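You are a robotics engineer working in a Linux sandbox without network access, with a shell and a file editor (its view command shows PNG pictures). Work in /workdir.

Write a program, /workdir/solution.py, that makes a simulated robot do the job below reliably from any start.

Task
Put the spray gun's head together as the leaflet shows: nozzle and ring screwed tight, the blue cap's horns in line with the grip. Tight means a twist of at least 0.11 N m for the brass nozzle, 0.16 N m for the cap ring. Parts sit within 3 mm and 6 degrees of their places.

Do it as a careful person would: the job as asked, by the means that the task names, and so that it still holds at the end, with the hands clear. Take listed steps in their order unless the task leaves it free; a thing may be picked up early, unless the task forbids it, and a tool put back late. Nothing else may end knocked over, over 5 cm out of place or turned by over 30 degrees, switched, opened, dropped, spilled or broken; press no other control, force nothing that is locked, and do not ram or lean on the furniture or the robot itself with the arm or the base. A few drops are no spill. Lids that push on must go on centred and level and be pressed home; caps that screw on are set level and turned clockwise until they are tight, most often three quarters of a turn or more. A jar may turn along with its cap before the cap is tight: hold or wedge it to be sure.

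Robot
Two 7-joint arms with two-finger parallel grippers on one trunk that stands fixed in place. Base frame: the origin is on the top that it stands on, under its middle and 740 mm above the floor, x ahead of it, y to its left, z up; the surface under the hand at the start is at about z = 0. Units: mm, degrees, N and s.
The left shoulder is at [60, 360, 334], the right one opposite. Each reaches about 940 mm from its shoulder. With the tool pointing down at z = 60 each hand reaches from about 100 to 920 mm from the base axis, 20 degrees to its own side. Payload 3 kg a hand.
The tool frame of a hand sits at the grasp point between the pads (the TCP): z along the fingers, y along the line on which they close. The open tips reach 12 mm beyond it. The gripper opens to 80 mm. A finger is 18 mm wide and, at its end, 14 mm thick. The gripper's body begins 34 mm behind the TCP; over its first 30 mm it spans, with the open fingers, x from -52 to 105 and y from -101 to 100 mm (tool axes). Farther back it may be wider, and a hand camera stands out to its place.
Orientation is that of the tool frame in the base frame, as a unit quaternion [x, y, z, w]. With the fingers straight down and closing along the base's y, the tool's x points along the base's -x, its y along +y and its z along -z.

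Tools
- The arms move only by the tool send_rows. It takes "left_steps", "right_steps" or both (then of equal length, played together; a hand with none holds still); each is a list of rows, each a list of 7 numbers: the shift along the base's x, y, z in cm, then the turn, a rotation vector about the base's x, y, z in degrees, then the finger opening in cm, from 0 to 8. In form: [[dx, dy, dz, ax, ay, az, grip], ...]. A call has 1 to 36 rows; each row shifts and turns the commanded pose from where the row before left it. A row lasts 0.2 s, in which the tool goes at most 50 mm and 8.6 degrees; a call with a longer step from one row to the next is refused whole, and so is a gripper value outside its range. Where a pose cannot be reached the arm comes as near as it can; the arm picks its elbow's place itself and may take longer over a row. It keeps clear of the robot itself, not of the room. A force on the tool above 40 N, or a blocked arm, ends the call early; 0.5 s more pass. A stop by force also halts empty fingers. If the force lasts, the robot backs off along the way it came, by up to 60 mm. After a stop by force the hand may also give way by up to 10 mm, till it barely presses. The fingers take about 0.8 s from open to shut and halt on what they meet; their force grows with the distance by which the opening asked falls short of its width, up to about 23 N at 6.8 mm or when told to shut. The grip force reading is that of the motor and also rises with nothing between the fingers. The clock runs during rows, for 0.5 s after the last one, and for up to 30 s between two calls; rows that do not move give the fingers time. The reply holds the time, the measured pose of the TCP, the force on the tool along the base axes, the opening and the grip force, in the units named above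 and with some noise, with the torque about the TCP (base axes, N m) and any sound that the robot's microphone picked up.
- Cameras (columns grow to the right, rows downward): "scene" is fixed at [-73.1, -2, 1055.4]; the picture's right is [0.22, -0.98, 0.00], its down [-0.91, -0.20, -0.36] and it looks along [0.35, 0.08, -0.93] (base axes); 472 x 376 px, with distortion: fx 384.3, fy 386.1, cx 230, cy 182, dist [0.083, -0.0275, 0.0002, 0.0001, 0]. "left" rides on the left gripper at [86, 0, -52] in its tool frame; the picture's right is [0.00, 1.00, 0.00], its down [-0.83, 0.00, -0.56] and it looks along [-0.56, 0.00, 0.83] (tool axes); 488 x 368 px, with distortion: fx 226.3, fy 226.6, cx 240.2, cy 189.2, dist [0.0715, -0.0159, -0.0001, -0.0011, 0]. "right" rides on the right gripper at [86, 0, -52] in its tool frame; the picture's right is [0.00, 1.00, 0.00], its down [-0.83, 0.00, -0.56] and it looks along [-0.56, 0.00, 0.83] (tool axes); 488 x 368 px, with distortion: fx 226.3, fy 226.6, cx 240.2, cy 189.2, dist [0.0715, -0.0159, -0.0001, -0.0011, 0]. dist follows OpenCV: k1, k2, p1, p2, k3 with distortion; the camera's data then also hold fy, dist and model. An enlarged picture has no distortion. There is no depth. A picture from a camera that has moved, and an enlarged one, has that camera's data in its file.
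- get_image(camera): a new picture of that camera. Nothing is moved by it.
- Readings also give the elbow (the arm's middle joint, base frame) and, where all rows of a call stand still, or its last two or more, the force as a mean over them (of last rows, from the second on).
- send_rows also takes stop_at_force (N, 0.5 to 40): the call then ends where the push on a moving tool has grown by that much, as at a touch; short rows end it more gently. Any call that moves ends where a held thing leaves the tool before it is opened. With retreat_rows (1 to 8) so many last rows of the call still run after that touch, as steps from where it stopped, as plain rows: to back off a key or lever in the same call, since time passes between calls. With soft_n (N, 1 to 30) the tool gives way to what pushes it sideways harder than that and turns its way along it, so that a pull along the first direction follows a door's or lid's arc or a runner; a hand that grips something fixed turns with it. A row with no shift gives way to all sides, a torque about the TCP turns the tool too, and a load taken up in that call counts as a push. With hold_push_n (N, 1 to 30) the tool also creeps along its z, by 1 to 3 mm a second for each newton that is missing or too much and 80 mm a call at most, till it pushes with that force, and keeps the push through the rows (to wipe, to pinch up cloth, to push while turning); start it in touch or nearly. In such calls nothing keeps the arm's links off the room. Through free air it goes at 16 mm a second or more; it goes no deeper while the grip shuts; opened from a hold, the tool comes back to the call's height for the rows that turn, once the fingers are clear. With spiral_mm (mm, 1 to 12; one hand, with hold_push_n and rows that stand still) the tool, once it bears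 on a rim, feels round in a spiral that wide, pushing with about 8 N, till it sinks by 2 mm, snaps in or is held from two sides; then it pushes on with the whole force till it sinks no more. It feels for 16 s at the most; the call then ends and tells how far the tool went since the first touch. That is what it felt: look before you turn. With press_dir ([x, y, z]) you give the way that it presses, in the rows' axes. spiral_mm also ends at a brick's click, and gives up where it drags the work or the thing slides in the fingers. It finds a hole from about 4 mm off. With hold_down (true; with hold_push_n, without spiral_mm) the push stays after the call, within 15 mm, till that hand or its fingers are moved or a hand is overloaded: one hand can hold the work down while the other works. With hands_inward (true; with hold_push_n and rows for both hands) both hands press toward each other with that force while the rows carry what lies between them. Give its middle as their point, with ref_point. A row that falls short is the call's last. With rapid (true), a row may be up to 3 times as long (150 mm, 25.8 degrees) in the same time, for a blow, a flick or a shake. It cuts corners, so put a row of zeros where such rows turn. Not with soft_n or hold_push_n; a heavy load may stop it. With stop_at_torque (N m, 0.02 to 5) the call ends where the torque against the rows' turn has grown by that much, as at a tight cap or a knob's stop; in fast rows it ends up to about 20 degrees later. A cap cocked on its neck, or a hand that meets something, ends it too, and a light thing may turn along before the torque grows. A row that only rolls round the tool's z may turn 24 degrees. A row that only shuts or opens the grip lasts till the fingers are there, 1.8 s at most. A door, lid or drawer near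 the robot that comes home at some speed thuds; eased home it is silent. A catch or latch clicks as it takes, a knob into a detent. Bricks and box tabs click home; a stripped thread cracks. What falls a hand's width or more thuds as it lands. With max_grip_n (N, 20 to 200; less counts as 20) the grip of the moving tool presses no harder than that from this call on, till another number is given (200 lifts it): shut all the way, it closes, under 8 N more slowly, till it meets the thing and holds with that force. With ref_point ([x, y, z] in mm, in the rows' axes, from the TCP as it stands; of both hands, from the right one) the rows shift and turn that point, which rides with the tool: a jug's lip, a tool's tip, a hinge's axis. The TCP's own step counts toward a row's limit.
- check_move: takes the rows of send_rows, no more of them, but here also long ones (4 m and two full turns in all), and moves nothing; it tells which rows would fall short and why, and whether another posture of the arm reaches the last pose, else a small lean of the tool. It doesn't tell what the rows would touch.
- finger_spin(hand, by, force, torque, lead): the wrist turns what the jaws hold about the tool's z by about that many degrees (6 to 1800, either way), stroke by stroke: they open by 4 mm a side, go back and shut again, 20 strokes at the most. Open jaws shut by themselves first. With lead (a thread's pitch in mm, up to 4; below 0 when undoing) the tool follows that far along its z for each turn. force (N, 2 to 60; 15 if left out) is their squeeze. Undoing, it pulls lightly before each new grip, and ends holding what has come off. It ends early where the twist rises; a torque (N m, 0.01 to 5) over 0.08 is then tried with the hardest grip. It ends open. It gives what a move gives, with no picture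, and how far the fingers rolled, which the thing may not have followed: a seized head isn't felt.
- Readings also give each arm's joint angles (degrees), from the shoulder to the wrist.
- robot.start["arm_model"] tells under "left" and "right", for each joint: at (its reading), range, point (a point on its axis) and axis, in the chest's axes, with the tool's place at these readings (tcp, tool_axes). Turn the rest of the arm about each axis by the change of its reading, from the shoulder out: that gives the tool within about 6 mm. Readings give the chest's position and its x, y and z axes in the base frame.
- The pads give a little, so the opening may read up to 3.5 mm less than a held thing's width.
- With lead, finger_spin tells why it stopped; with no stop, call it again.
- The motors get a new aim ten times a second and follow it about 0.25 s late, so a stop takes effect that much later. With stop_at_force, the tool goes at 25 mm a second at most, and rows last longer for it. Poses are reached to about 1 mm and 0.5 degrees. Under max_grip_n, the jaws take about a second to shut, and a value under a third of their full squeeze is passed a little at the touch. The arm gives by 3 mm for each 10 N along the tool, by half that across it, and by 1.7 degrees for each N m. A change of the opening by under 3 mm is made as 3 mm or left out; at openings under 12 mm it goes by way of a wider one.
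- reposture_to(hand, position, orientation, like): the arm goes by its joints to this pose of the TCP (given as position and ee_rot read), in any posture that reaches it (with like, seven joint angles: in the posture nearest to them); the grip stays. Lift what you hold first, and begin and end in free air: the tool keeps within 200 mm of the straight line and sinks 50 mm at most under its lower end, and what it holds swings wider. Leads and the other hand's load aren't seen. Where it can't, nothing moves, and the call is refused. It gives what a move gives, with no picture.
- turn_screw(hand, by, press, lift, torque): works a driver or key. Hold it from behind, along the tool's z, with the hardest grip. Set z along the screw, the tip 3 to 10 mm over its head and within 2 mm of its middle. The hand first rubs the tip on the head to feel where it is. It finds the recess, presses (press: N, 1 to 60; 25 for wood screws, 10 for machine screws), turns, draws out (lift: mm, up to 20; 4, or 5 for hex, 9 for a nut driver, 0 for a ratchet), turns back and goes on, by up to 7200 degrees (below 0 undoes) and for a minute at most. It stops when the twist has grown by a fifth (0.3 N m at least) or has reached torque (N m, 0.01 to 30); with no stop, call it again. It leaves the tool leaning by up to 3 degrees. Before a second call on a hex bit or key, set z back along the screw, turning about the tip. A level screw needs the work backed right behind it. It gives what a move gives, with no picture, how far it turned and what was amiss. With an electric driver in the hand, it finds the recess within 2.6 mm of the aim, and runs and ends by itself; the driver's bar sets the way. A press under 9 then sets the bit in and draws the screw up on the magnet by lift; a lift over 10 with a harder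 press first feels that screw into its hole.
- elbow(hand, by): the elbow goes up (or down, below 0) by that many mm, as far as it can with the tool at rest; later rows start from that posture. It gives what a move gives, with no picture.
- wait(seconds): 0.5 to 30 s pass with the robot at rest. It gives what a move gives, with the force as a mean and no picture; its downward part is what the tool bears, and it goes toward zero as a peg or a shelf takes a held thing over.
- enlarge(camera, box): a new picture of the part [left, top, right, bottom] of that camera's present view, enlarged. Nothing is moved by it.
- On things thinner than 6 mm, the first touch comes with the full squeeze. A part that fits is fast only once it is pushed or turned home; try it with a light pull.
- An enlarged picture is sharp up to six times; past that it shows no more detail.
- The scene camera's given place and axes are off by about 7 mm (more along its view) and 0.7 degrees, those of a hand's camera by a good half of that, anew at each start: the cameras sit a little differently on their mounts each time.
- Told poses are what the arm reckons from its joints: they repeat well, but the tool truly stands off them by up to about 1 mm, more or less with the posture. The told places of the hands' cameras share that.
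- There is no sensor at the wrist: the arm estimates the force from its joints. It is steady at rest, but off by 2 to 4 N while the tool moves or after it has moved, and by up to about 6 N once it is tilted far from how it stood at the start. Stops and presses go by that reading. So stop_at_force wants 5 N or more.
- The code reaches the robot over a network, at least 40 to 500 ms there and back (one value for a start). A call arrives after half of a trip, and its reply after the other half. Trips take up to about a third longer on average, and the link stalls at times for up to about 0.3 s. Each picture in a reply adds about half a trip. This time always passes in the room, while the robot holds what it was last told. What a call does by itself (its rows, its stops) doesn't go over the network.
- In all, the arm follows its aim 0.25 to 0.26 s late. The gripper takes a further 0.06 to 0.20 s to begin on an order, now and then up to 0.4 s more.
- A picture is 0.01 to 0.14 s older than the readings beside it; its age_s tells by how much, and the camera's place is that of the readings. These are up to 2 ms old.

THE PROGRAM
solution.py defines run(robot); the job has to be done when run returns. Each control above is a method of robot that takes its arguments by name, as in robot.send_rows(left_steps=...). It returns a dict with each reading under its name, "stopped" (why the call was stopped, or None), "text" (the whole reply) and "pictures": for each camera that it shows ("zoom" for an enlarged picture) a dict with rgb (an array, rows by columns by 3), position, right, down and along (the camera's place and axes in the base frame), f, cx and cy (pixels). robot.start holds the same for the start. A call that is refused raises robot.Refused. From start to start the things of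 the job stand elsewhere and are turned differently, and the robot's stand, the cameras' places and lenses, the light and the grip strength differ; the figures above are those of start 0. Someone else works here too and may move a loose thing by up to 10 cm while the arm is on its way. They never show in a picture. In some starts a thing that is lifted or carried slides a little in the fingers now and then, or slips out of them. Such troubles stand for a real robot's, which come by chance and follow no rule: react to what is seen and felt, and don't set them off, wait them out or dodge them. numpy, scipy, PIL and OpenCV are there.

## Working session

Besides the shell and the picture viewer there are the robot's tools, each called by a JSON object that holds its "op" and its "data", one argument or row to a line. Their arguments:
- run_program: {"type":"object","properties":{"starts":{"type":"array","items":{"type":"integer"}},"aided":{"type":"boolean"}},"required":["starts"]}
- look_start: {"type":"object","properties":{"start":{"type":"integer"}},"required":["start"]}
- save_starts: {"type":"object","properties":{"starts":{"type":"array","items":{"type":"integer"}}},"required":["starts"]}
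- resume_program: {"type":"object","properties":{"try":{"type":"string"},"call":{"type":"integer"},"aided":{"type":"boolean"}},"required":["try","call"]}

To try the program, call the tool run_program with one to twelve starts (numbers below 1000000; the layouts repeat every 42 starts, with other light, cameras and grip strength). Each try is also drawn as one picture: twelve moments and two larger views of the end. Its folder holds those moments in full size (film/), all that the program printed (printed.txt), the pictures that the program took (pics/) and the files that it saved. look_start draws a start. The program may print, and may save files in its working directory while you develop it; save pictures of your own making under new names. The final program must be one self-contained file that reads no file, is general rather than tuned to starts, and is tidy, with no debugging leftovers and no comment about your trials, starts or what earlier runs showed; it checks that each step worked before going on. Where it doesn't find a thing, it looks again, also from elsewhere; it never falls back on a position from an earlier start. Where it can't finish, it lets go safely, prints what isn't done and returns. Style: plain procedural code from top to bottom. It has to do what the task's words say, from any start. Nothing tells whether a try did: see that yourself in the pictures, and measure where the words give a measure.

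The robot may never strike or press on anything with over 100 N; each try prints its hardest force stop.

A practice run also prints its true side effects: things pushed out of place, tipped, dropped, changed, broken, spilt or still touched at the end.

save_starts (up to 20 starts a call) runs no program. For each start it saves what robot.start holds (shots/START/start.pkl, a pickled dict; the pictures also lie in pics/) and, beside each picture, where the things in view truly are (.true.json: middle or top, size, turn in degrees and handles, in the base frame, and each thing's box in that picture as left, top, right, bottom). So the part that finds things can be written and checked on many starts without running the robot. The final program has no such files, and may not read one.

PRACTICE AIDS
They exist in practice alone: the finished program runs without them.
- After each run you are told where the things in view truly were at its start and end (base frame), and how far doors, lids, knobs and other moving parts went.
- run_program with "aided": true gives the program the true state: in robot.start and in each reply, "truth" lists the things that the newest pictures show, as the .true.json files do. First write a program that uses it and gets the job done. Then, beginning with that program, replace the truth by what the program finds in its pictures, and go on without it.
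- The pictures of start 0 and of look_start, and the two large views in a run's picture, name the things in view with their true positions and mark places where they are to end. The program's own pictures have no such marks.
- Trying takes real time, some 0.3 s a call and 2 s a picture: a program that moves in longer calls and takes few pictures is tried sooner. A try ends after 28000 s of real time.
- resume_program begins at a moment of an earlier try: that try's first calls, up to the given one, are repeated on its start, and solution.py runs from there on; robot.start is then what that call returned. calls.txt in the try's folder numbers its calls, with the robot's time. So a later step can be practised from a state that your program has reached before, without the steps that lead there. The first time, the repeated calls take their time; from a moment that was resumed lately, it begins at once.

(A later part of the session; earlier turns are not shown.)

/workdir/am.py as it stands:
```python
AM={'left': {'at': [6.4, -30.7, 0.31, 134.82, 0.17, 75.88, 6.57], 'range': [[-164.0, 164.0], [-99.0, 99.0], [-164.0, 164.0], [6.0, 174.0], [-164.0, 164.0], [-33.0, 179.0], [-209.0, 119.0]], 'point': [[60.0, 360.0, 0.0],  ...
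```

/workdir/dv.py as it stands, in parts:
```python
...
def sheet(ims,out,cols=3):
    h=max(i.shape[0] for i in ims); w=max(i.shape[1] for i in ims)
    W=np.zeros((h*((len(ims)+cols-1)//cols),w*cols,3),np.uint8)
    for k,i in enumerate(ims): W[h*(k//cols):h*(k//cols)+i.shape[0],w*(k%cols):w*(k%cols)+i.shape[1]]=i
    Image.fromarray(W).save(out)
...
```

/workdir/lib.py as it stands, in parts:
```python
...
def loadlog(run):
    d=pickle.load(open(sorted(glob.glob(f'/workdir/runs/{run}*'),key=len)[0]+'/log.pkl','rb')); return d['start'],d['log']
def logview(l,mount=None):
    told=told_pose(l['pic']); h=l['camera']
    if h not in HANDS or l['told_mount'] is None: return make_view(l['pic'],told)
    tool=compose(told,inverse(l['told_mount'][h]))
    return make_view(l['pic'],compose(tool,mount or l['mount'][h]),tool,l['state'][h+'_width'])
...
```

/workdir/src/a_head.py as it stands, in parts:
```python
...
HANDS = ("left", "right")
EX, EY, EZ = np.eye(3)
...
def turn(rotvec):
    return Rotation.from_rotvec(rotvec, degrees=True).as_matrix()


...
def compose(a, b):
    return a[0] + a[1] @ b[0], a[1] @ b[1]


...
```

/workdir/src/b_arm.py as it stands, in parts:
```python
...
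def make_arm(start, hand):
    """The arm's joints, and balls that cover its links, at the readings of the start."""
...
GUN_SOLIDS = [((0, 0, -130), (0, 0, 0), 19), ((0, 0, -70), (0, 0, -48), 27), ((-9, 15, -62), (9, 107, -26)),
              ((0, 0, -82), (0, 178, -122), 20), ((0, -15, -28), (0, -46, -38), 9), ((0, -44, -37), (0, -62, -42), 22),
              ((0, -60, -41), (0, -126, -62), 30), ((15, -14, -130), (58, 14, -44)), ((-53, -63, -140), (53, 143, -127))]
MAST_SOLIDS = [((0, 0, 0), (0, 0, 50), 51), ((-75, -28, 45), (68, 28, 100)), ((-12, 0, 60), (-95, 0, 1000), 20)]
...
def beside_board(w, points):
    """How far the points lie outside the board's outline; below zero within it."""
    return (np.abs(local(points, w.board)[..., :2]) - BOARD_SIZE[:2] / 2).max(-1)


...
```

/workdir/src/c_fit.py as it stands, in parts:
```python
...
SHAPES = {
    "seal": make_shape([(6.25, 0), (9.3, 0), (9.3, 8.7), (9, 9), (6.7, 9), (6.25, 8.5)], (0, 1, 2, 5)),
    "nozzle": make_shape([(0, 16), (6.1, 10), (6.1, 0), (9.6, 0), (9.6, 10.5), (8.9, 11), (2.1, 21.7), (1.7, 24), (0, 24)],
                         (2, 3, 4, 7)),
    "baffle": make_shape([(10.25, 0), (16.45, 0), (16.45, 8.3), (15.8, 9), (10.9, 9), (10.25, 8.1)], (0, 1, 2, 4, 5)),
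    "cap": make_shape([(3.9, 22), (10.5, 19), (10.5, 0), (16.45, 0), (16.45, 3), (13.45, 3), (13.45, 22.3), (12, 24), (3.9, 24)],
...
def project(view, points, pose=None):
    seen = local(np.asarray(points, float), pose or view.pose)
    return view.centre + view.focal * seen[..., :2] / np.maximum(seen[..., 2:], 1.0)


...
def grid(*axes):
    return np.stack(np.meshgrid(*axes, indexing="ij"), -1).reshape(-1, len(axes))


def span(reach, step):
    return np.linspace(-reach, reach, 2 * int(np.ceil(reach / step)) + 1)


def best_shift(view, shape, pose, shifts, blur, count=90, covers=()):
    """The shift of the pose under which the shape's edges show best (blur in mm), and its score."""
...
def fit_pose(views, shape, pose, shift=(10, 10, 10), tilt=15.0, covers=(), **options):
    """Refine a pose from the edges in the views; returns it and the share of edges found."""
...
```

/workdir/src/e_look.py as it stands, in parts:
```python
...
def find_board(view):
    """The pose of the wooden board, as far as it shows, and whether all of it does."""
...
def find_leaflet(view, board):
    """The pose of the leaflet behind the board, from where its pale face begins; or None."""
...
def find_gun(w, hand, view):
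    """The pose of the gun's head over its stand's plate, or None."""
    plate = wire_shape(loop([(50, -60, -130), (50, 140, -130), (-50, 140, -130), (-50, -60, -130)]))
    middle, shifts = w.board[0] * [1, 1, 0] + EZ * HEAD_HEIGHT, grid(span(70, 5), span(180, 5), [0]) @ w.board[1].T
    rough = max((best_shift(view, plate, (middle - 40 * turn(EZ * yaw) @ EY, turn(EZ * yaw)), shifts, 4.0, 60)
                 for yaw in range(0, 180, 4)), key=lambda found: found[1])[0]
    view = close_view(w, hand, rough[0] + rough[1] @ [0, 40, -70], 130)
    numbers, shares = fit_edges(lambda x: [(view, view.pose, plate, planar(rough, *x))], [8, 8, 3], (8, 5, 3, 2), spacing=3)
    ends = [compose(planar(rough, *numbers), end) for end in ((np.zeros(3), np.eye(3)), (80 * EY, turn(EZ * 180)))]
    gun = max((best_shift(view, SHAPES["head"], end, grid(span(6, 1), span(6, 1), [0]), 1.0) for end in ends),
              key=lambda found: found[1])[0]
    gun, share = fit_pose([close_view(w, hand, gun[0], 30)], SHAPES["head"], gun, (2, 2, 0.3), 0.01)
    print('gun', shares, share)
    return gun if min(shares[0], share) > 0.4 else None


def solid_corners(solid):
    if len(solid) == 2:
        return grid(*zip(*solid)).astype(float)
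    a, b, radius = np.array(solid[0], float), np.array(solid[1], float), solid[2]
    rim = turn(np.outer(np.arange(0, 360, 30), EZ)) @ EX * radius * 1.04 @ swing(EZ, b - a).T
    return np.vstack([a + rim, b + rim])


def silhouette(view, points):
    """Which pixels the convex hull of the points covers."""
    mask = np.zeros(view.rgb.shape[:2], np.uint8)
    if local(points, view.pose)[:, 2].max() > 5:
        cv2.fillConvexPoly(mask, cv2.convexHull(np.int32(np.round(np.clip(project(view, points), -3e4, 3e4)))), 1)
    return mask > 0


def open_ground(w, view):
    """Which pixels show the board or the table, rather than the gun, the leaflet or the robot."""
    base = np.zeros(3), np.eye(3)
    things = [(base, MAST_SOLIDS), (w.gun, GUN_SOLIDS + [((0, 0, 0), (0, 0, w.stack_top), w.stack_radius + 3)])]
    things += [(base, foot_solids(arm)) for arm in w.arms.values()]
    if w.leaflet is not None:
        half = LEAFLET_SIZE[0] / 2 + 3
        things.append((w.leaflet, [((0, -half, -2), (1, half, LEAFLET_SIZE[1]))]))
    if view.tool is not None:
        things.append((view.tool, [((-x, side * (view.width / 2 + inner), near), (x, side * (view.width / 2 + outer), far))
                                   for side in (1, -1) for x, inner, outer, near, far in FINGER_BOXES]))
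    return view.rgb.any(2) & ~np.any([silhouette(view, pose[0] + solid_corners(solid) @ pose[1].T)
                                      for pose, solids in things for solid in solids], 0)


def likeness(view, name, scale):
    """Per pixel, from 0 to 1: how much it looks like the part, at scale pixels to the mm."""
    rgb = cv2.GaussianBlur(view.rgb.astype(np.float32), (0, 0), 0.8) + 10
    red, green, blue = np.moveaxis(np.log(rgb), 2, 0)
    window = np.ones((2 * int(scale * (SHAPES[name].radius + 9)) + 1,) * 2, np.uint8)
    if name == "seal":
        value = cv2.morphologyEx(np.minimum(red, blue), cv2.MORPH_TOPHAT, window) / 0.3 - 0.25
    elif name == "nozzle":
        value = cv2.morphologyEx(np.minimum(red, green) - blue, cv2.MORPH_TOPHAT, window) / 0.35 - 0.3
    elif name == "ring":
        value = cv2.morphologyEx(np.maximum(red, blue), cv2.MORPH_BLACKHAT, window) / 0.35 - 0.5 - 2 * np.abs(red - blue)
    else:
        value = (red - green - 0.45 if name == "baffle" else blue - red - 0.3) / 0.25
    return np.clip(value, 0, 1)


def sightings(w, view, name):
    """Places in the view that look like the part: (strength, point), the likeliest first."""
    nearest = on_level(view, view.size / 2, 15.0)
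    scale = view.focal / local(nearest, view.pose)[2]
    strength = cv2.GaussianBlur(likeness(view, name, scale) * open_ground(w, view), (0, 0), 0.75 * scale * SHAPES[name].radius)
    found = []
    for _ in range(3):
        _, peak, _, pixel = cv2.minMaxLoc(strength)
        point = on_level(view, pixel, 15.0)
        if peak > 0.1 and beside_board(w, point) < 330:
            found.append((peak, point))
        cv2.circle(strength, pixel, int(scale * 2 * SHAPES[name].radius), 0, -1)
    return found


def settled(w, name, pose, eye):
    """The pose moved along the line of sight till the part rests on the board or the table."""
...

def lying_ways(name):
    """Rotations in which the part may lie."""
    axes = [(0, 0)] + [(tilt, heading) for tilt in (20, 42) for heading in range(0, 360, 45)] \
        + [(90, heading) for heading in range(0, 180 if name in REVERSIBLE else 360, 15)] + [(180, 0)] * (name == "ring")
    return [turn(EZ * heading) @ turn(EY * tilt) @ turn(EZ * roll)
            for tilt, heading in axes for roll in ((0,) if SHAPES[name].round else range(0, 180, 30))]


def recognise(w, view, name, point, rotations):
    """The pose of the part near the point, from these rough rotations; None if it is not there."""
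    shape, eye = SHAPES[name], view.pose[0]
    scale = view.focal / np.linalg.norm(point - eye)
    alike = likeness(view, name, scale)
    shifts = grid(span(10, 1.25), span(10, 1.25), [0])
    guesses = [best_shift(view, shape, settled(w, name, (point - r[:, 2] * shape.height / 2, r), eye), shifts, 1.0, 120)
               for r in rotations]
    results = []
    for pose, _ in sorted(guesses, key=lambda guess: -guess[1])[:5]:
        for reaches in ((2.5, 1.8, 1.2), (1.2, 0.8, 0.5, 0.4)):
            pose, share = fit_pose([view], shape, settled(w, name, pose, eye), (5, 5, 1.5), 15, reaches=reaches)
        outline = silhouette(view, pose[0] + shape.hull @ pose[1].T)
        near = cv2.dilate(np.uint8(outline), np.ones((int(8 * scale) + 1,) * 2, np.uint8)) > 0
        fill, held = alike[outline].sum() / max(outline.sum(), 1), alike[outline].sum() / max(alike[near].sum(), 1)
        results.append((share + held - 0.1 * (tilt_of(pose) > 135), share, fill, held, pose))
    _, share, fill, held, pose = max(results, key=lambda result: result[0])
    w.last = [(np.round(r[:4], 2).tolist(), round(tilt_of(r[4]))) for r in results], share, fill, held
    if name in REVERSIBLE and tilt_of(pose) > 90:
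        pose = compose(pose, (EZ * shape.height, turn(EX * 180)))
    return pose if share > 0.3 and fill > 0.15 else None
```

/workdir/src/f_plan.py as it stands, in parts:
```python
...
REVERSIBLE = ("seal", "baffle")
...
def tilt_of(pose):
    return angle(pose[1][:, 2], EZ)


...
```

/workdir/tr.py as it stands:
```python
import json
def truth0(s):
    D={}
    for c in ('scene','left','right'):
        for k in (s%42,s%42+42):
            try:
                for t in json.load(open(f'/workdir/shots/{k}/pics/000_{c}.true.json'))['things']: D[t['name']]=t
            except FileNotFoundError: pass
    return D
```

View /workdir/pics/s1.png

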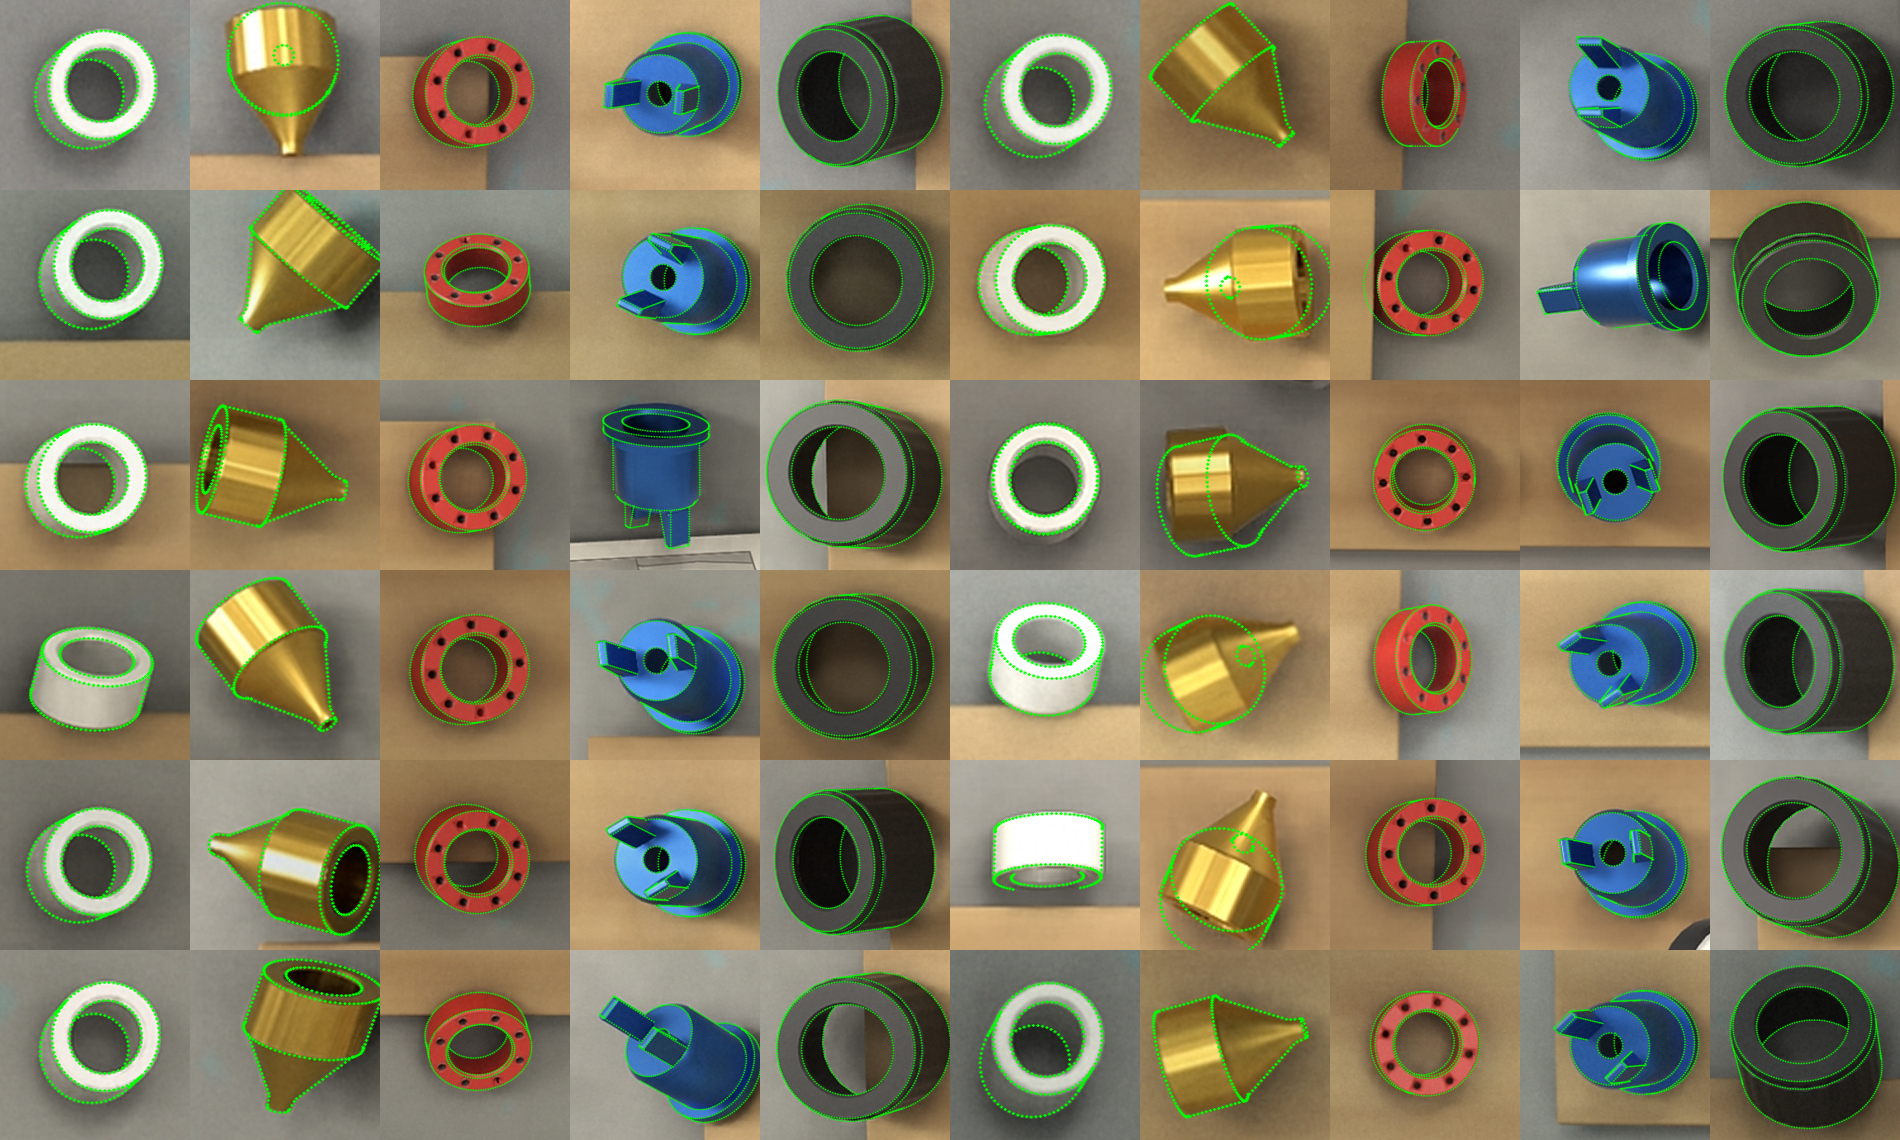

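```bash
cd /workdir && python3 - <<'E'
p='/workdir/src/e_look.py'; s=open(p).read()
a=s.index('def likeness('); b=s.index('def sightings(')
s=s[:a]+'''def standing_out(image, scale, size):
    """By how much things up to this size in mm rise above their surroundings."""
    wide, narrow = (np.ones((2 * int(scale * across / 2) + 1,) * 2, np.uint8) for across in (62, size))
    return image - cv2.morphologyEx(cv2.morphologyEx(image, cv2.MORPH_CLOSE, wide), cv2.MORPH_OPEN, narrow)


def likeness(view, name, scale):
    """Per pixel, from 0 to 1: how much it looks like the part, at scale pixels to the mm."""
    red, green, blue = np.moveaxis(np.log(cv2.GaussianBlur(view.rgb.astype(np.float32), (0, 0), 0.8) + 10), 2, 0)
    if name == "seal":
        value = standing_out(np.minimum(red, blue), scale, 36) / 0.2 - 0.1 - 5 * np.maximum(np.abs(red - blue) - 0.2, 0)
    elif name == "nozzle":
        value = standing_out(np.minimum(red, green) - blue, scale, 40) / 0.3 - 0.1
    elif name == "ring":
        value = standing_out(-np.maximum(red, blue), scale, 70) / 0.3 - 0.2 - 2 * np.abs(red - blue)
    else:
        value = (red - green - 0.4 if name == "baffle" else blue - red - 0.3) / 0.2
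    return np.clip(value, 0, 1)


'''+s[b:]
a=s.index('def lying_ways(')
s=s[:a]+'''def lying_ways(name):
    """Rotations in which the part may lie."""
    axes = [(0, 0)] + [(tilt, heading) for tilt in (20, 42) for heading in range(0, 360, 45)] + [(180, 0)] * (name == "ring") \\
        + [(96 if name == "cap" else 90, heading) for heading in range(0, 180 if name in REVERSIBLE else 360, 12)]
    return [turn(EZ * heading) @ turn(EY * tilt) @ turn(EZ * roll)
            for tilt, heading in axes for roll in ((0,) if SHAPES[name].round else range(0, 180, 30))]


def recognise(w, view, name, point, rotations):
    """The pose of the part near the point, from these rough rotations; None if it is not there."""
    shape, eye = SHAPES[name], view.pose[0]
    scale = view.focal / np.linalg.norm(point - eye)
    alike = likeness(view, name, scale) * silhouette(view, point + grid(*[(-shape.radius - 17, shape.radius + 17)] * 2, [0]))
    shifts = grid(span(10, 1.25), span(10, 1.25), [0])

    def colours(pose):
        """How much of the outline the part's colour fills, and how much of that colour the outline holds."""
        within = alike[silhouette(view, pose[0] + shape.hull @ pose[1].T)]
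        return within.sum() / max(len(within), 1), within.sum() / max(alike.sum(), 1)

    def merit(found):
        pose, edges = found
        leaning_on_nothing = 8 < tilt_of(pose) < 75 and abs(beside_board(w, pose[0])) > shape.radius + 8
        return edges + np.dot(colours(pose), (0.5, 1.5)) - 0.15 * (leaning_on_nothing or tilt_of(pose) > 135)

    def refined(pose):
        give = 15 if tilt_of(pose) > 5 else 4
        for reaches in ((2.5, 1.8, 1.2), (1.2, 0.8, 0.5, 0.4)):
            pose, share = fit_pose([view], shape, settled(w, name, pose, eye), (5, 5, 1.5), give, reaches=reaches)
        return pose, share

    guesses = [best_shift(view, shape, settled(w, name, (point - r[:, 2] * shape.height / 2, r), eye), shifts, 1.0, 120)
               for r in rotations]
    pose, share = max((refined(pose) for pose, _ in sorted(guesses, key=merit)[-8:]), key=merit)
    w.last = 0, share, *colours(pose)
    if name in REVERSIBLE and tilt_of(pose) > 90:
        pose = compose(pose, (EZ * shape.height, turn(EX * 180)))
    return pose if share > 0.3 and colours(pose)[0] > 0.2 else None
'''
s=s.replace("    print('gun', shares, share)\n","")
open(p,'w').write(s)
E
export OMP_NUM_THREADS=1 OPENBLAS_NUM_THREADS=1 && python3 v5.py | grep -v -E "gun|baffle" | sed 's/array//; s/sight//' | cut -c1-150
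```

```text
   seal    0.29 off 1.8 false (0.44, ([70., 40.])) | err [-1.  -0.4  0.4] tilt 2.0/0 [0.88 0.46 0.99] 0.1 0.3s
   nozzle  0.64 off 4.2 false (0.76, ([376., -45.])) | err [-1.5 -0.2 -0.7] tilt 86.0/85 [0.68 0.86 0.99] 0.1 0.4s
   cap     0.62 off 0.8 false (0.13, ([ 377., -239.])) | err [-1.4  0.5 -0.6] tilt 0.0/0 [0.78 0.84 1.  ] 0.1 3.3s
   ring    0.7 off 1.7 false (0.2, ([ 121., -300.])) | err [-1.2  0.1 -1.9] tilt 16.0/17 [0.84 1.   0.95] 0.1 0.5s
   seal    0.31 off 2.5 false [] | err [0.1 0.1 0.2] tilt 3.0/0 [0.85 0.45 0.96] 0.1 0.3s
   nozzle  0.6 off 3.6 false (0.71, ([327., 161.])) | err [-1.   0.4 -0.2] tilt 90.0/90 [0.6  0.88 1.  ] 0.1 0.4s
   cap     0.65 off 3.7 false (0.11, ([ 129., -275.])) | err [-1.1  0.6 -1. ] tilt 0.0/0 [0.69 0.93 1.  ] 0.1 3.3s
   ring    0.75 off 6.3 false (0.28, ([ 330., -249.])) | err [-0.8  0.8 -0.5] tilt 1.0/0 [0.77 1.   0.78] 0.1 0.5s
   seal    0.26 off 3.3 false [] | err [-2.7  0.4  0.7] tilt 3.0/0 [0.89 0.46 1.  ] 0.1 0.3s
   nozzle  0.69 off 6.5 false (0.65, ([375., 209.])) | err [-2.1  1.4  0.2] tilt 91.0/90 [0.62 0.92 0.99] 0.1 0.4s
   cap     0.63 off 3.1 false [] | err [-2.2  1.4 -1.1] tilt 0.0/0 [0.77 0.88 1.  ] 0.1 3.3s
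   ring    0.62 off 2.6 false (0.28, ([452., 145.])) | err [-2.9  1.5 -0.5] tilt 1.0/0 [0.67 0.94 0.96] 0.1 0.5s
   seal    0.35 off 2.6 false (0.56, ([60., 42.])) | err [-1.  -1.1  0.4] tilt 3.0/0 [0.92 0.61 0.99] 0.1 0.3s
   nozzle  0.58 off 4.0 false (0.22, ([379.,  50.])) | err [-0.3 -0.4 -0.2] tilt 90.0/90 [0.61 0.81 1.  ] 0.1 0.4s
   cap     0.59 off 9.7 false (0.16, ([ 304., -341.])) | err [-0.8  0.4 -1.5] tilt 96.0/96 [0.67 0.81 1.  ] 0.1 3.5s
   ring    0.63 off 1.8 false (0.41, ([ 304., -292.])) | err [-1.4  0.  -1.1] tilt 15.0/17 [0.84 0.98 0.96] 0.1 0.5s
   seal    0.35 off 2.7 false (0.64, ([457., 219.])) | err [ 0.9 -2.2  1. ] tilt 2.0/0 [0.89 0.59 0.99] 0.1 0.3s
   nozzle  0.63 off 4.8 false (0.57, ([379.,  51.])) | err [-0.2 -1.5 -0.3] tilt 89.0/90 [0.66 0.89 1.  ] 0.1 0.4s
   cap     0.6 off 7.2 false (0.1, ([507., 128.])) | err [ 0.8 -2.4 -1.3] tilt 96.0/96 [0.68 0.84 1.  ] 0.1 3.5s
   ring    0.69 off 11.5 false (0.22, ([125., 418.])) | err [-0.1  0.   1. ] tilt 1.0/0 [0.81 0.91 0.95] 0.1 0.6s
   seal    0.24 off 2.3 false (0.6, ([ 458., -227.])) | err [ 1.4 -0.6  0.3] tilt 2.0/0 [0.87 0.45 0.99] 0.1 0.3s
   nozzle  0.66 off 3.8 false (0.49, ([379.,  -5.])) | err [ 1.1 -0.1  0.2] tilt 90.0/90 [0.62 0.92 1.  ] 0.1 0.3s
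   cap     0.57 off 0.7 false [] | err [ 0.5 -0.6 -0.3] tilt 0.0/0 [0.78 0.87 1.  ] 0.1 3.2s
   ring    0.71 off 2.4 false (0.21, ([ 115., -293.])) | err [ 0.8  0.3 -0.8] tilt 12.0/13 [0.85 0.99 0.91] 0.1 0.5s
   seal    0.47 off 4.6 false [] | err [ 1.8 -0.8 -0.5] tilt 44.0/45 [0.9  0.75 1.  ] 0.1 0.3s
   nozzle  0.69 off 2.0 false (0.52, ([241., 188.])) | err [ 0.4 -0.4 -0.6] tilt 91.0/90 [0.69 0.9  0.99] 0.1 0.4s
   cap     0.66 off 3.1 false (0.13, ([ 184., -126.])) | err [-0.  -0.1 -0.5] tilt 0.0/0 [0.8  0.93 1.  ] 0.1 3.4s
   ring    0.68 off 3.1 false (0.19, ([66., -4.])) | err [-0.2 -0.6 -0.1] tilt 1.0/0 [0.75 0.91 0.99] 0.1 0.5s
   seal    0.44 off 2.3 false (0.15, ([ 146., -258.])) | err [-1.4 -0.1 -0.2] tilt 33.0/35 [0.88 0.68 0.98] 0.1 0.3s
   nozzle  0.7 off 5.2 false (0.65, ([ 325., -328.])) | err [-1.3 -0.2 -0.3] tilt 90.0/90 [0.59 0.89 1.  ] 0.1 0.4s
   cap     0.62 off 2.4 false [] | err [-1.5  0.5 -1. ] tilt 0.0/0 [0.75 0.88 1.  ] 0.0 3.1s
   ring    0.72 off 1.0 false (0.18, ([ 326., -638.])) | err [-1.3 -0.6 -2.1] tilt 15.0/16 [0.82 1.   0.9 ] 0.1 0.5s
   seal    0.3 off 5.3 false (0.2, ([ 196., -112.])) | err [ 1.6 -1.4  0.3] tilt 2.0/180 [0.87 0.47 1.  ] 0.1 0.2s
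   nozzle  0.61 off 8.5 false (0.62, ([379., 108.])) | err [ 0.8 -0.9 -0.4] tilt 90.0/90 [0.78 0.84 0.99] 0.1 0.5s
   cap     0.61 off 1.1 false (0.12, ([ 236., -257.])) | err [1.4 0.2 0.4] tilt 0.0/0 [0.75 0.83 1.  ] 0.1 3.2s
   ring    0.69 off 2.0 false (0.2, ([124., 420.])) | err [ 1.6 -1.2 -0.8] tilt 21.0/22 [0.83 0.99 0.95] 0.1 0.5s
   seal    0.4 off 1.7 false [] | err [-0.   0.1  1.1] tilt 89.0/90 [0.68 0.68 0.99] 0.1 0.2s
   nozzle  0.62 off 2.2 false (0.62, ([379., 140.])) | err [ 0.   0.3 -0.1] tilt 90.0/90 [0.6  0.87 1.  ] 0.1 0.3s
   cap     0.64 off 5.2 false (0.11, ([279., -41.])) | err [-0.   0.8 -0.3] tilt 0.0/0 [0.8  0.83 1.  ] 0.1 3.5s
   ring    0.64 off 1.9 false (0.19, ([ 114., -289.])) | err [ 0.5  1.1 -0.3] tilt 0.0/0 [0.85 0.93 0.92] 0.1 0.6s
   seal    0.28 off 1.3 false (0.33, ([71., 43.])) | err [-0.4  0.3  0.5] tilt 3.0/0 [0.93 0.46 0.99] 0.1 0.2s
   nozzle  0.69 off 8.7 false (0.42, ([379., 110.])) | err [-0.2  2.4 -0.3] tilt 90.0/90 [0.78 0.91 1.  ] 0.1 0.3s
   cap     0.65 off 4.2 false (0.15, ([ 197., -305.])) | err [ 0.6  0.9 -3.1] tilt 24.0/24 [0.73 0.88 1.  ] 0.1 3.3s
   ring    0.7 off 3.7 false (0.21, ([ 397., -280.])) | err [ 0.3  1.6 -1.6] tilt 1.0/0 [0.86 0.98 0.92] 0.1 0.5s
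   seal    0.28 off 3.3 false (0.64, ([-69., -44.])) | err [ 0.4 -0.8 -0.6] tilt 2.0/0 [0.83 0.41 0.99] 0.1 0.3s
   nozzle  0.64 off 4.3 false (0.5, ([277.,  22.])) | err [-0.1  0.4 -0.1] tilt 91.0/90 [0.6  0.88 1.  ] 0.1 0.4s
   cap     0.62 off 0.6 false [] | err [-0.3  0.7 -1.1] tilt 0.0/0 [0.75 0.87 1.  ] 0.1 3.2s
   ring    0.65 off 1.1 false (0.44, ([126., 296.])) | err [-0.6  0.  -2. ] tilt 20.0/21 [0.8  0.79 1.  ] 0.1 0.5s
```

```bash
cd /workdir && python3 - <<'E'
p='/workdir/src/e_look.py'; s=open(p).read()
s=s.replace('''    return image - cv2.morphologyEx(cv2.morphologyEx(image, cv2.MORPH_CLOSE, wide), cv2.MORPH_OPEN, narrow)
''','''    rim = len(narrow)
    ground = cv2.morphologyEx(np.pad(cv2.morphologyEx(image, cv2.MORPH_CLOSE, wide), rim, "edge"), cv2.MORPH_OPEN, narrow)
    return image - ground[rim:-rim, rim:-rim]
''')
s=s.replace('''    return view.rgb.any(2) & ~np.any([silhouette(view, pose[0] + solid_corners(solid) @ pose[1].T)
                                      for pose, solids in things for solid in solids], 0)
''','''    covered = np.any([silhouette(view, pose[0] + solid_corners(solid) @ pose[1].T) for pose, solids in things for solid in solids], 0)
    return cv2.erode(np.uint8(view.rgb.any(2) & ~covered), np.ones((5, 5), np.uint8))
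''')
open(p,'w').write(s)
E
cat > v6.py <<'E'
from lib import *
import lib
from tr import truth0
NAMES={'nozzle seal':'seal','brass nozzle':'nozzle','air baffle':'baffle','air cap':'cap','cap ring':'ring'}
ims=[]
for s in (1,2,4,7,18,19,21,24,30,33,35,41):
    st,log=loadlog(f'020_start{s}'); T=truth0(s)
    for l in log: T.update({t['name']:t for t in l['truth'] or []})
    tag=lambda t:[logview(l) for l in log if l['tag']==t]
    w=SimpleNamespace(arms={h:make_arm(st,h) for h in HANDS},stack_top=27.,stack_radius=6.)
    v=tag('wide')[-1]; w.board,_=find_board(v); w.leaflet=find_leaflet(v,w.board)
    q=[tag('gun')[0],tag('head')[0]]; lib.close_view=lambda *a:q.pop(0)
    w.gun=find_gun(w,'right',v); o=f'{s}'
    for views in (tag('tile'),[v]):
      for N,n in NAMES.items():
        c=sorted([(*x,u) for u in views for x in sightings(w,u,n)],key=lambda x:-x[0]); C=np.array(T[N]['centre'])
        good=[x for x in c if np.linalg.norm((x[1]-C)[:2])<20]; bad=[x for x in c if np.linalg.norm((x[1]-C)[:2])>=40]
        o+=f" {n[:3]} {good[0][0] if good else 0:.2f}/{bad[0][0] if bad else 0:.2f}"
        if bad and (not good or bad[0][0]>.8*good[0][0]) and len(views)>1:
            u=bad[0][2]; im=u.rgb.copy(); im[open_ground(w,u)==0]//=2; cv2.circle(im,tuple(np.int32(project(u,bad[0][1]))),20,(255,0,0),2); ims.append(im); o+='!'
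      o+=' ||'
    print(o)
if ims: sheet(ims[:8],'pics/s1.png',4)
E
python3 v6.py
```

```text
1 sea 0.29/0.00 noz 0.64/0.00 baf 0.44/0.00 cap 0.62/0.00 rin 0.70/0.14 || sea 0.32/0.15 noz 0.70/0.17 baf 0.46/0.00 cap 0.52/0.00 rin 0.68/0.11 ||
2 sea 0.31/0.00 noz 0.60/0.00 baf 0.54/0.00 cap 0.65/0.00 rin 0.75/0.21 || sea 0.41/0.00 noz 0.51/0.15 baf 0.50/0.00 cap 0.63/0.00 rin 0.74/0.18 ||
4 sea 0.26/0.00 noz 0.69/0.00 baf 0.46/0.00 cap 0.63/0.00 rin 0.62/0.26 || sea 0.26/0.00 noz 0.72/0.19 baf 0.46/0.00 cap 0.58/0.00 rin 0.60/0.19 ||
7 sea 0.35/0.00 noz 0.58/0.00 baf 0.43/0.00 cap 0.59/0.00 rin 0.63/0.41 || sea 0.35/0.11 noz 0.52/0.18 baf 0.46/0.00 cap 0.55/0.00 rin 0.63/0.41 ||
18 sea 0.35/0.56! noz 0.63/0.00 baf 0.45/0.00 cap 0.60/0.00 rin 0.67/0.15 || sea 0.47/0.42 noz 0.57/0.11 baf 0.52/0.00 cap 0.55/0.00 rin 0.67/0.13 ||
19 sea 0.24/0.56! noz 0.66/0.00 baf 0.40/0.00 cap 0.57/0.00 rin 0.67/0.17 || sea 0.31/0.34 noz 0.68/0.14 baf 0.45/0.00 cap 0.48/0.00 rin 0.70/0.10 ||
21 sea 0.47/0.00 noz 0.69/0.14 baf 0.44/0.00 cap 0.66/0.00 rin 0.62/0.13 || sea 0.51/0.00 noz 0.71/0.00 baf 0.49/0.00 cap 0.65/0.00 rin 0.60/0.14 ||
24 sea 0.44/0.15 noz 0.70/0.00 baf 0.49/0.00 cap 0.62/0.00 rin 0.72/0.18 || sea 0.49/0.11 noz 0.54/0.24 baf 0.51/0.00 cap 0.52/0.00 rin 0.71/0.11 ||
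30 sea 0.30/0.20 noz 0.61/0.00 baf 0.47/0.00 cap 0.61/0.00 rin 0.69/0.14 || sea 0.30/0.21 noz 0.63/0.00 baf 0.54/0.00 cap 0.55/0.00 rin 0.69/0.11 ||
33 sea 0.40/0.00 noz 0.62/0.13 baf 0.44/0.00 cap 0.63/0.00 rin 0.64/0.15 || sea 0.45/0.00 noz 0.61/0.13 baf 0.49/0.00 cap 0.47/0.00 rin 0.67/0.11 ||
35 sea 0.28/0.00 noz 0.69/0.00 baf 0.47/0.00 cap 0.65/0.00 rin 0.70/0.21 || sea 0.32/0.00 noz 0.69/0.00 baf 0.49/0.00 cap 0.61/0.00 rin 0.68/0.19 ||
41 sea 0.28/0.10 noz 0.64/0.18 baf 0.35/0.00 cap 0.62/0.00 rin 0.65/0.39 || sea 0.39/0.00 noz 0.58/0.21 baf 0.30/0.00 cap 0.53/0.00 rin 0.68/0.42 ||
```

View /workdir/pics/s1.png

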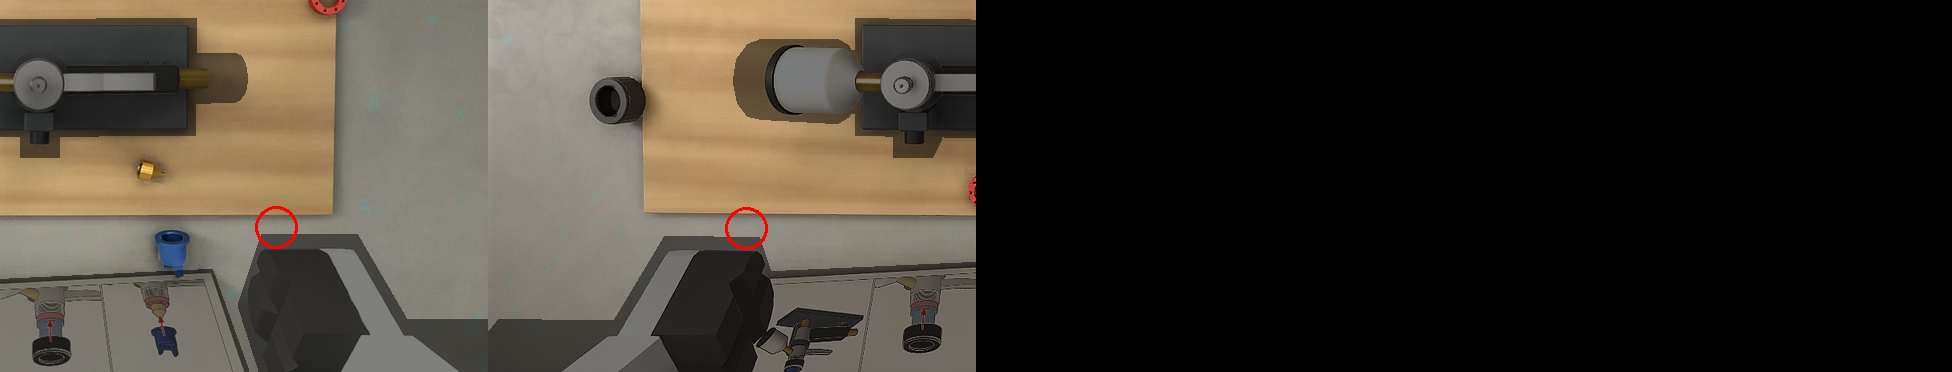

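```bash
cd /workdir && sed -i 's/((0, 0, -82), (0, 178, -122), 20)/((0, 0, -82), (0, 162, -118), 19)/; s/((0, -60, -41), (0, -126, -62), 30)/((0, -60, -41), (0, -114, -58), 30)/' src/b_arm.py && cat > v7.py <<'E'
from lib import *
import lib
from tr import truth0
NAMES={'nozzle seal':'seal','brass nozzle':'nozzle','air baffle':'baffle','air cap':'cap','cap ring':'ring'}
for s in (1,7,18,19,24,30,41):
    st,log=loadlog(f'020_start{s}'); T=truth0(s)
    for l in log: T.update({t['name']:t for t in l['truth'] or []})
    tag=lambda t:[logview(l) for l in log if l['tag']==t]
    w=SimpleNamespace(arms={h:make_arm(st,h) for h in HANDS},stack_top=27.,stack_radius=6.)
    v=tag('wide')[-1]; w.board,_=find_board(v); w.leaflet=find_leaflet(v,w.board)
    q=[tag('gun')[0],tag('head')[0]]; lib.close_view=lambda *a:q.pop(0)
    w.gun=find_gun(w,'right',v); o=f'{s}'
    for N,n in NAMES.items():
        C=np.array(T[N]['centre'])
        for u in tag('tile'):
            for x in sightings(w,u,n):
                if np.linalg.norm((x[1]-C)[:2])>=40 and x[0]>.18:
                    p=recognise(w,u,n,x[1],lying_ways(n)); o+=f" {n} {np.round(w.last[1:],2)}"
    # other parts' zooms
    for N,n in NAMES.items():
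        if n=='cap': continue
        r=[]
        for M in NAMES:
            if M!=N: recognise(w,tag(M)[0],n,np.array(T[M]['centre']),lying_ways(n)); r.append(w.last[1:])
        o+=f"\n    {n} on others {np.round(max(r,key=lambda x:min(x[0],2*x[1])),2)}"
    print(o)
E
python3 v7.py
```

```text
1
    seal on others [0.34 0.12 1.  ]
    nozzle on others [0.49 0.11 0.89]
    baffle on others [0.22 0.   0.  ]
    ring on others [0.15 0.1  0.98]
7 ring [0.26 0.42 0.96] ring [0.24 0.49 0.94]
    seal on others [0.3  0.15 1.  ]
    nozzle on others [0.44 0.01 0.29]
    baffle on others [0.33 0.   1.  ]
    ring on others [0.2  0.17 0.86]
18 seal [0.16 0.64 0.35] seal [0.16 0.64 0.36] seal [0.15 0.88 0.3 ] seal [0.15 0.84 0.25] seal [0.15 0.84 0.33]
    seal on others [0.51 0.   0.  ]
    nozzle on others [0.54 0.05 0.81]
    baffle on others [0.23 0.   1.  ]
    ring on others [0.24 0.08 0.79]
19 seal [0.12 0.48 0.27] seal [0.12 0.44 0.23] seal [0.39 0.2  0.11]
    seal on others [0.54 0.   0.  ]
    nozzle on others [0.52 0.   0.63]
    baffle on others [0.28 0.   0.  ]
    ring on others [0.25 0.23 0.81]
24 ring [0.18 0.21 0.41]
    seal on others [0.58 0.   0.  ]
    nozzle on others [0.37 0.07 0.57]
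    baffle on others [0.27 0.   0.  ]
    ring on others [0.24 0.13 0.82]
30 seal [0.14 0.1  0.21]
    seal on others [0.61 0.07 0.82]
    nozzle on others [0.27 0.05 0.98]
    baffle on others [0.22 0.03 1.  ]
    ring on others [0.24 0.24 0.96]
41 ring [0.16 0.51 0.68] ring [0.18 0.7  0.53] ring [0.08 0.42 0.65] ring [0.36 0.45 0.57]
    seal on others [0.38 0.   0.  ]
    nozzle on others [0.29 0.   0.74]
    baffle on others [0.19 0.   0.  ]
    ring on others [0.23 0.1  0.86]
```

```bash
cd /workdir && python3 - <<'E'
from lib import *
from am import AM
print(AM['right']['range'], AM['left']['range'])
import re
for s in range(12):
    st,log=loadlog(f'018_start{s}')
    l=[l for l in log if l['tag']=='shut']
    print(s,[(x['state']['left_finger_force'],x['state']['right_finger_force']) for x in l][-1])
E
tail -25 runs/016_start0/printed.txt | cut -c1-420; tail -12 runs/017_start0/printed.txt | cut -c1-420; head -5 runs/017_start0/calls.txt | cut -c1-200
```

```text
[[-164.0, 164.0], [-99.0, 99.0], [-164.0, 164.0], [6.0, 174.0], [-164.0, 164.0], [-33.0, 179.0], [-209.0, 119.0]] [[-164.0, 164.0], [-99.0, 99.0], [-164.0, 164.0], [6.0, 174.0], [-164.0, 164.0], [-33.0, 179.0], [-209.0, 119.0]]
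0 (17.6, 16.5)
1 (19.6, 19.6)
2 (17.6, 17.5)
3 (28.5, 26.8)
4 (27.4, 25.4)
5 (18.8, 18.5)
6 (18.2, 16.6)
7 (31.3, 32.0)
8 (28.7, 28.4)
9 (22.5, 21.4)
10 (30.8, 27.9)
11 (16.6, 17.4)
  [1] 258.9 wait r {'seconds': 1} p[260.4, 94.3, 170.6] F[0.1, 1.3, 0.1] T[0.01, 0.16, -0.06] w30.0/0.0 q[38, 8, 27, 136, -4, 39, -6]  
  [4] 291.4 finger r {'by': 240, 'force': 15, 'torque': 0.14, 'lead': 1.0} p[260.3, 95.4, 170.0] F[-0.4, 1.6, -0.8] T[-0.04, 0.06, -0.15] w30.4/0.1 q[31, 8, 34, 137, -6, 38, -61] the twist at the wrist rose to the torque asked for ['fingers rolled: 173.0', 'strokes: 5', 'stopped: the twist at the wrist rose to the torque asked for']
     TRUTH brass nozzle [260.0, 95.0, 170.0] yaw 131.0 tilt 0 [158.0, 182.0]
['chest axes: [[1.0, 0.0, 0.0], [0.0, 1.0, 0.0], [0.0, 0.0, 1.0]]', 'fingers rolled: 173.0', 'strokes: 5', 'stopped: the twist at the wrist rose to the torque asked for']
  [6] 303.0 finger r {'by': 240, 'force': 15, 'torque': 0.14, 'lead': 1.0} p[260.3, 94.7, 169.8] F[0.3, 0.6, 0.1] T[-0.04, -0.06, 0.06] w29.3/0.0 q[32, 8, 34, 137, -6, 37, -56] the twist at the wrist rose to the torque asked for ['fingers rolled: 2.0', 'strokes: 2', 'stopped: the twist at the wrist rose to the torque asked for']
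     TRUTH brass nozzle [260.0, 95.0, 170.0] yaw 127.0 tilt 0 [158.0, 182.0]
['chest axes: [[1.0, 0.0, 0.0], [0.0, 1.0, 0.0], [0.0, 0.0, 1.0]]', 'fingers rolled: 2.0', 'strokes: 2', 'stopped: the twist at the wrist rose to the torque asked for']
  [8] 314.6 finger r {'by': 240, 'force': 15, 'torque': 0.14, 'lead': 1.0} p[260.4, 94.6, 169.9] F[-2.0, 1.4, 0.4] T[0.08, -0.02, -0.11] w29.3/0.0 q[32, 8, 34, 138, -6, 36, -52] the twist at the wrist rose to the torque asked for ['fingers rolled: 2.0', 'strokes: 2', 'stopped: the twist at the wrist rose to the torque asked for']
     TRUTH brass nozzle [260.0, 95.0, 170.0] yaw 122.0 tilt 0 [158.0, 182.0]
['chest axes: [[1.0, 0.0, 0.0], [0.0, 1.0, 0.0], [0.0, 0.0, 1.0]]', 'fingers rolled: 2.0', 'strokes: 2', 'stopped: the twist at the wrist rose to the torque asked for']
calls 9 pics 5 real 75 cpu 1
     TRUTH nozzle seal [260.0, 95.0, 153.0] yaw 80.0 tilt 0 [149.0, 158.0]
     TRUTH brass nozzle [260.0, 95.0, 170.0] yaw 119.0 tilt 0 [158.0, 182.0]
     TRUTH spray gun [260.0, 113.0, 93.0] yaw -90.0 tilt 0 [9.0, 176.0]
     TRUTH spray gun work board [280.0, 100.0, 5.0] yaw -90.0 tilt 0 [0.0, 9.0]
     TRUTH spray gun leaflet [537.0, 7.0, 133.0] yaw -94.0 tilt 0 [0.0, 265.0]
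  [9] 384.4 finger r {'by': 60, 'force': 15, 'torque': 0.8, 'lead': 1.0} p[258.4, 93.3, 170.9] F[-1.2, 2.0, -0.2] T[-0.25, -0.19, -0.21] w29.6/0.1 q[40, 7, 26, 138, -3, 36, 61]  ['fingers rolled: 60.0', 'strokes: 2']
     TRUTH nozzle seal [260.0, 95.0, 153.0] yaw 80.0 tilt 0 [149.0, 158.0]
     TRUTH brass nozzle [260.0, 95.0, 170.0] yaw 119.0 tilt 0 [158.0, 182.0]
     TRUTH spray gun [260.0, 113.0, 93.0] yaw -90.0 tilt 0 [9.0, 176.0]
     TRUTH spray gun work board [280.0, 100.0, 5.0] yaw -90.0 tilt 0 [0.0, 9.0]
     TRUTH spray gun leaflet [537.0, 7.0, 133.0] yaw -94.0 tilt 0 [0.0, 265.0]
calls 9 pics 2 real 67 cpu 0
1 1.6 s wait
2 1.7 s get_image
3 2.0 s get_image
4 4.4 s reposture_to
5 6.2 s reposture_to
```

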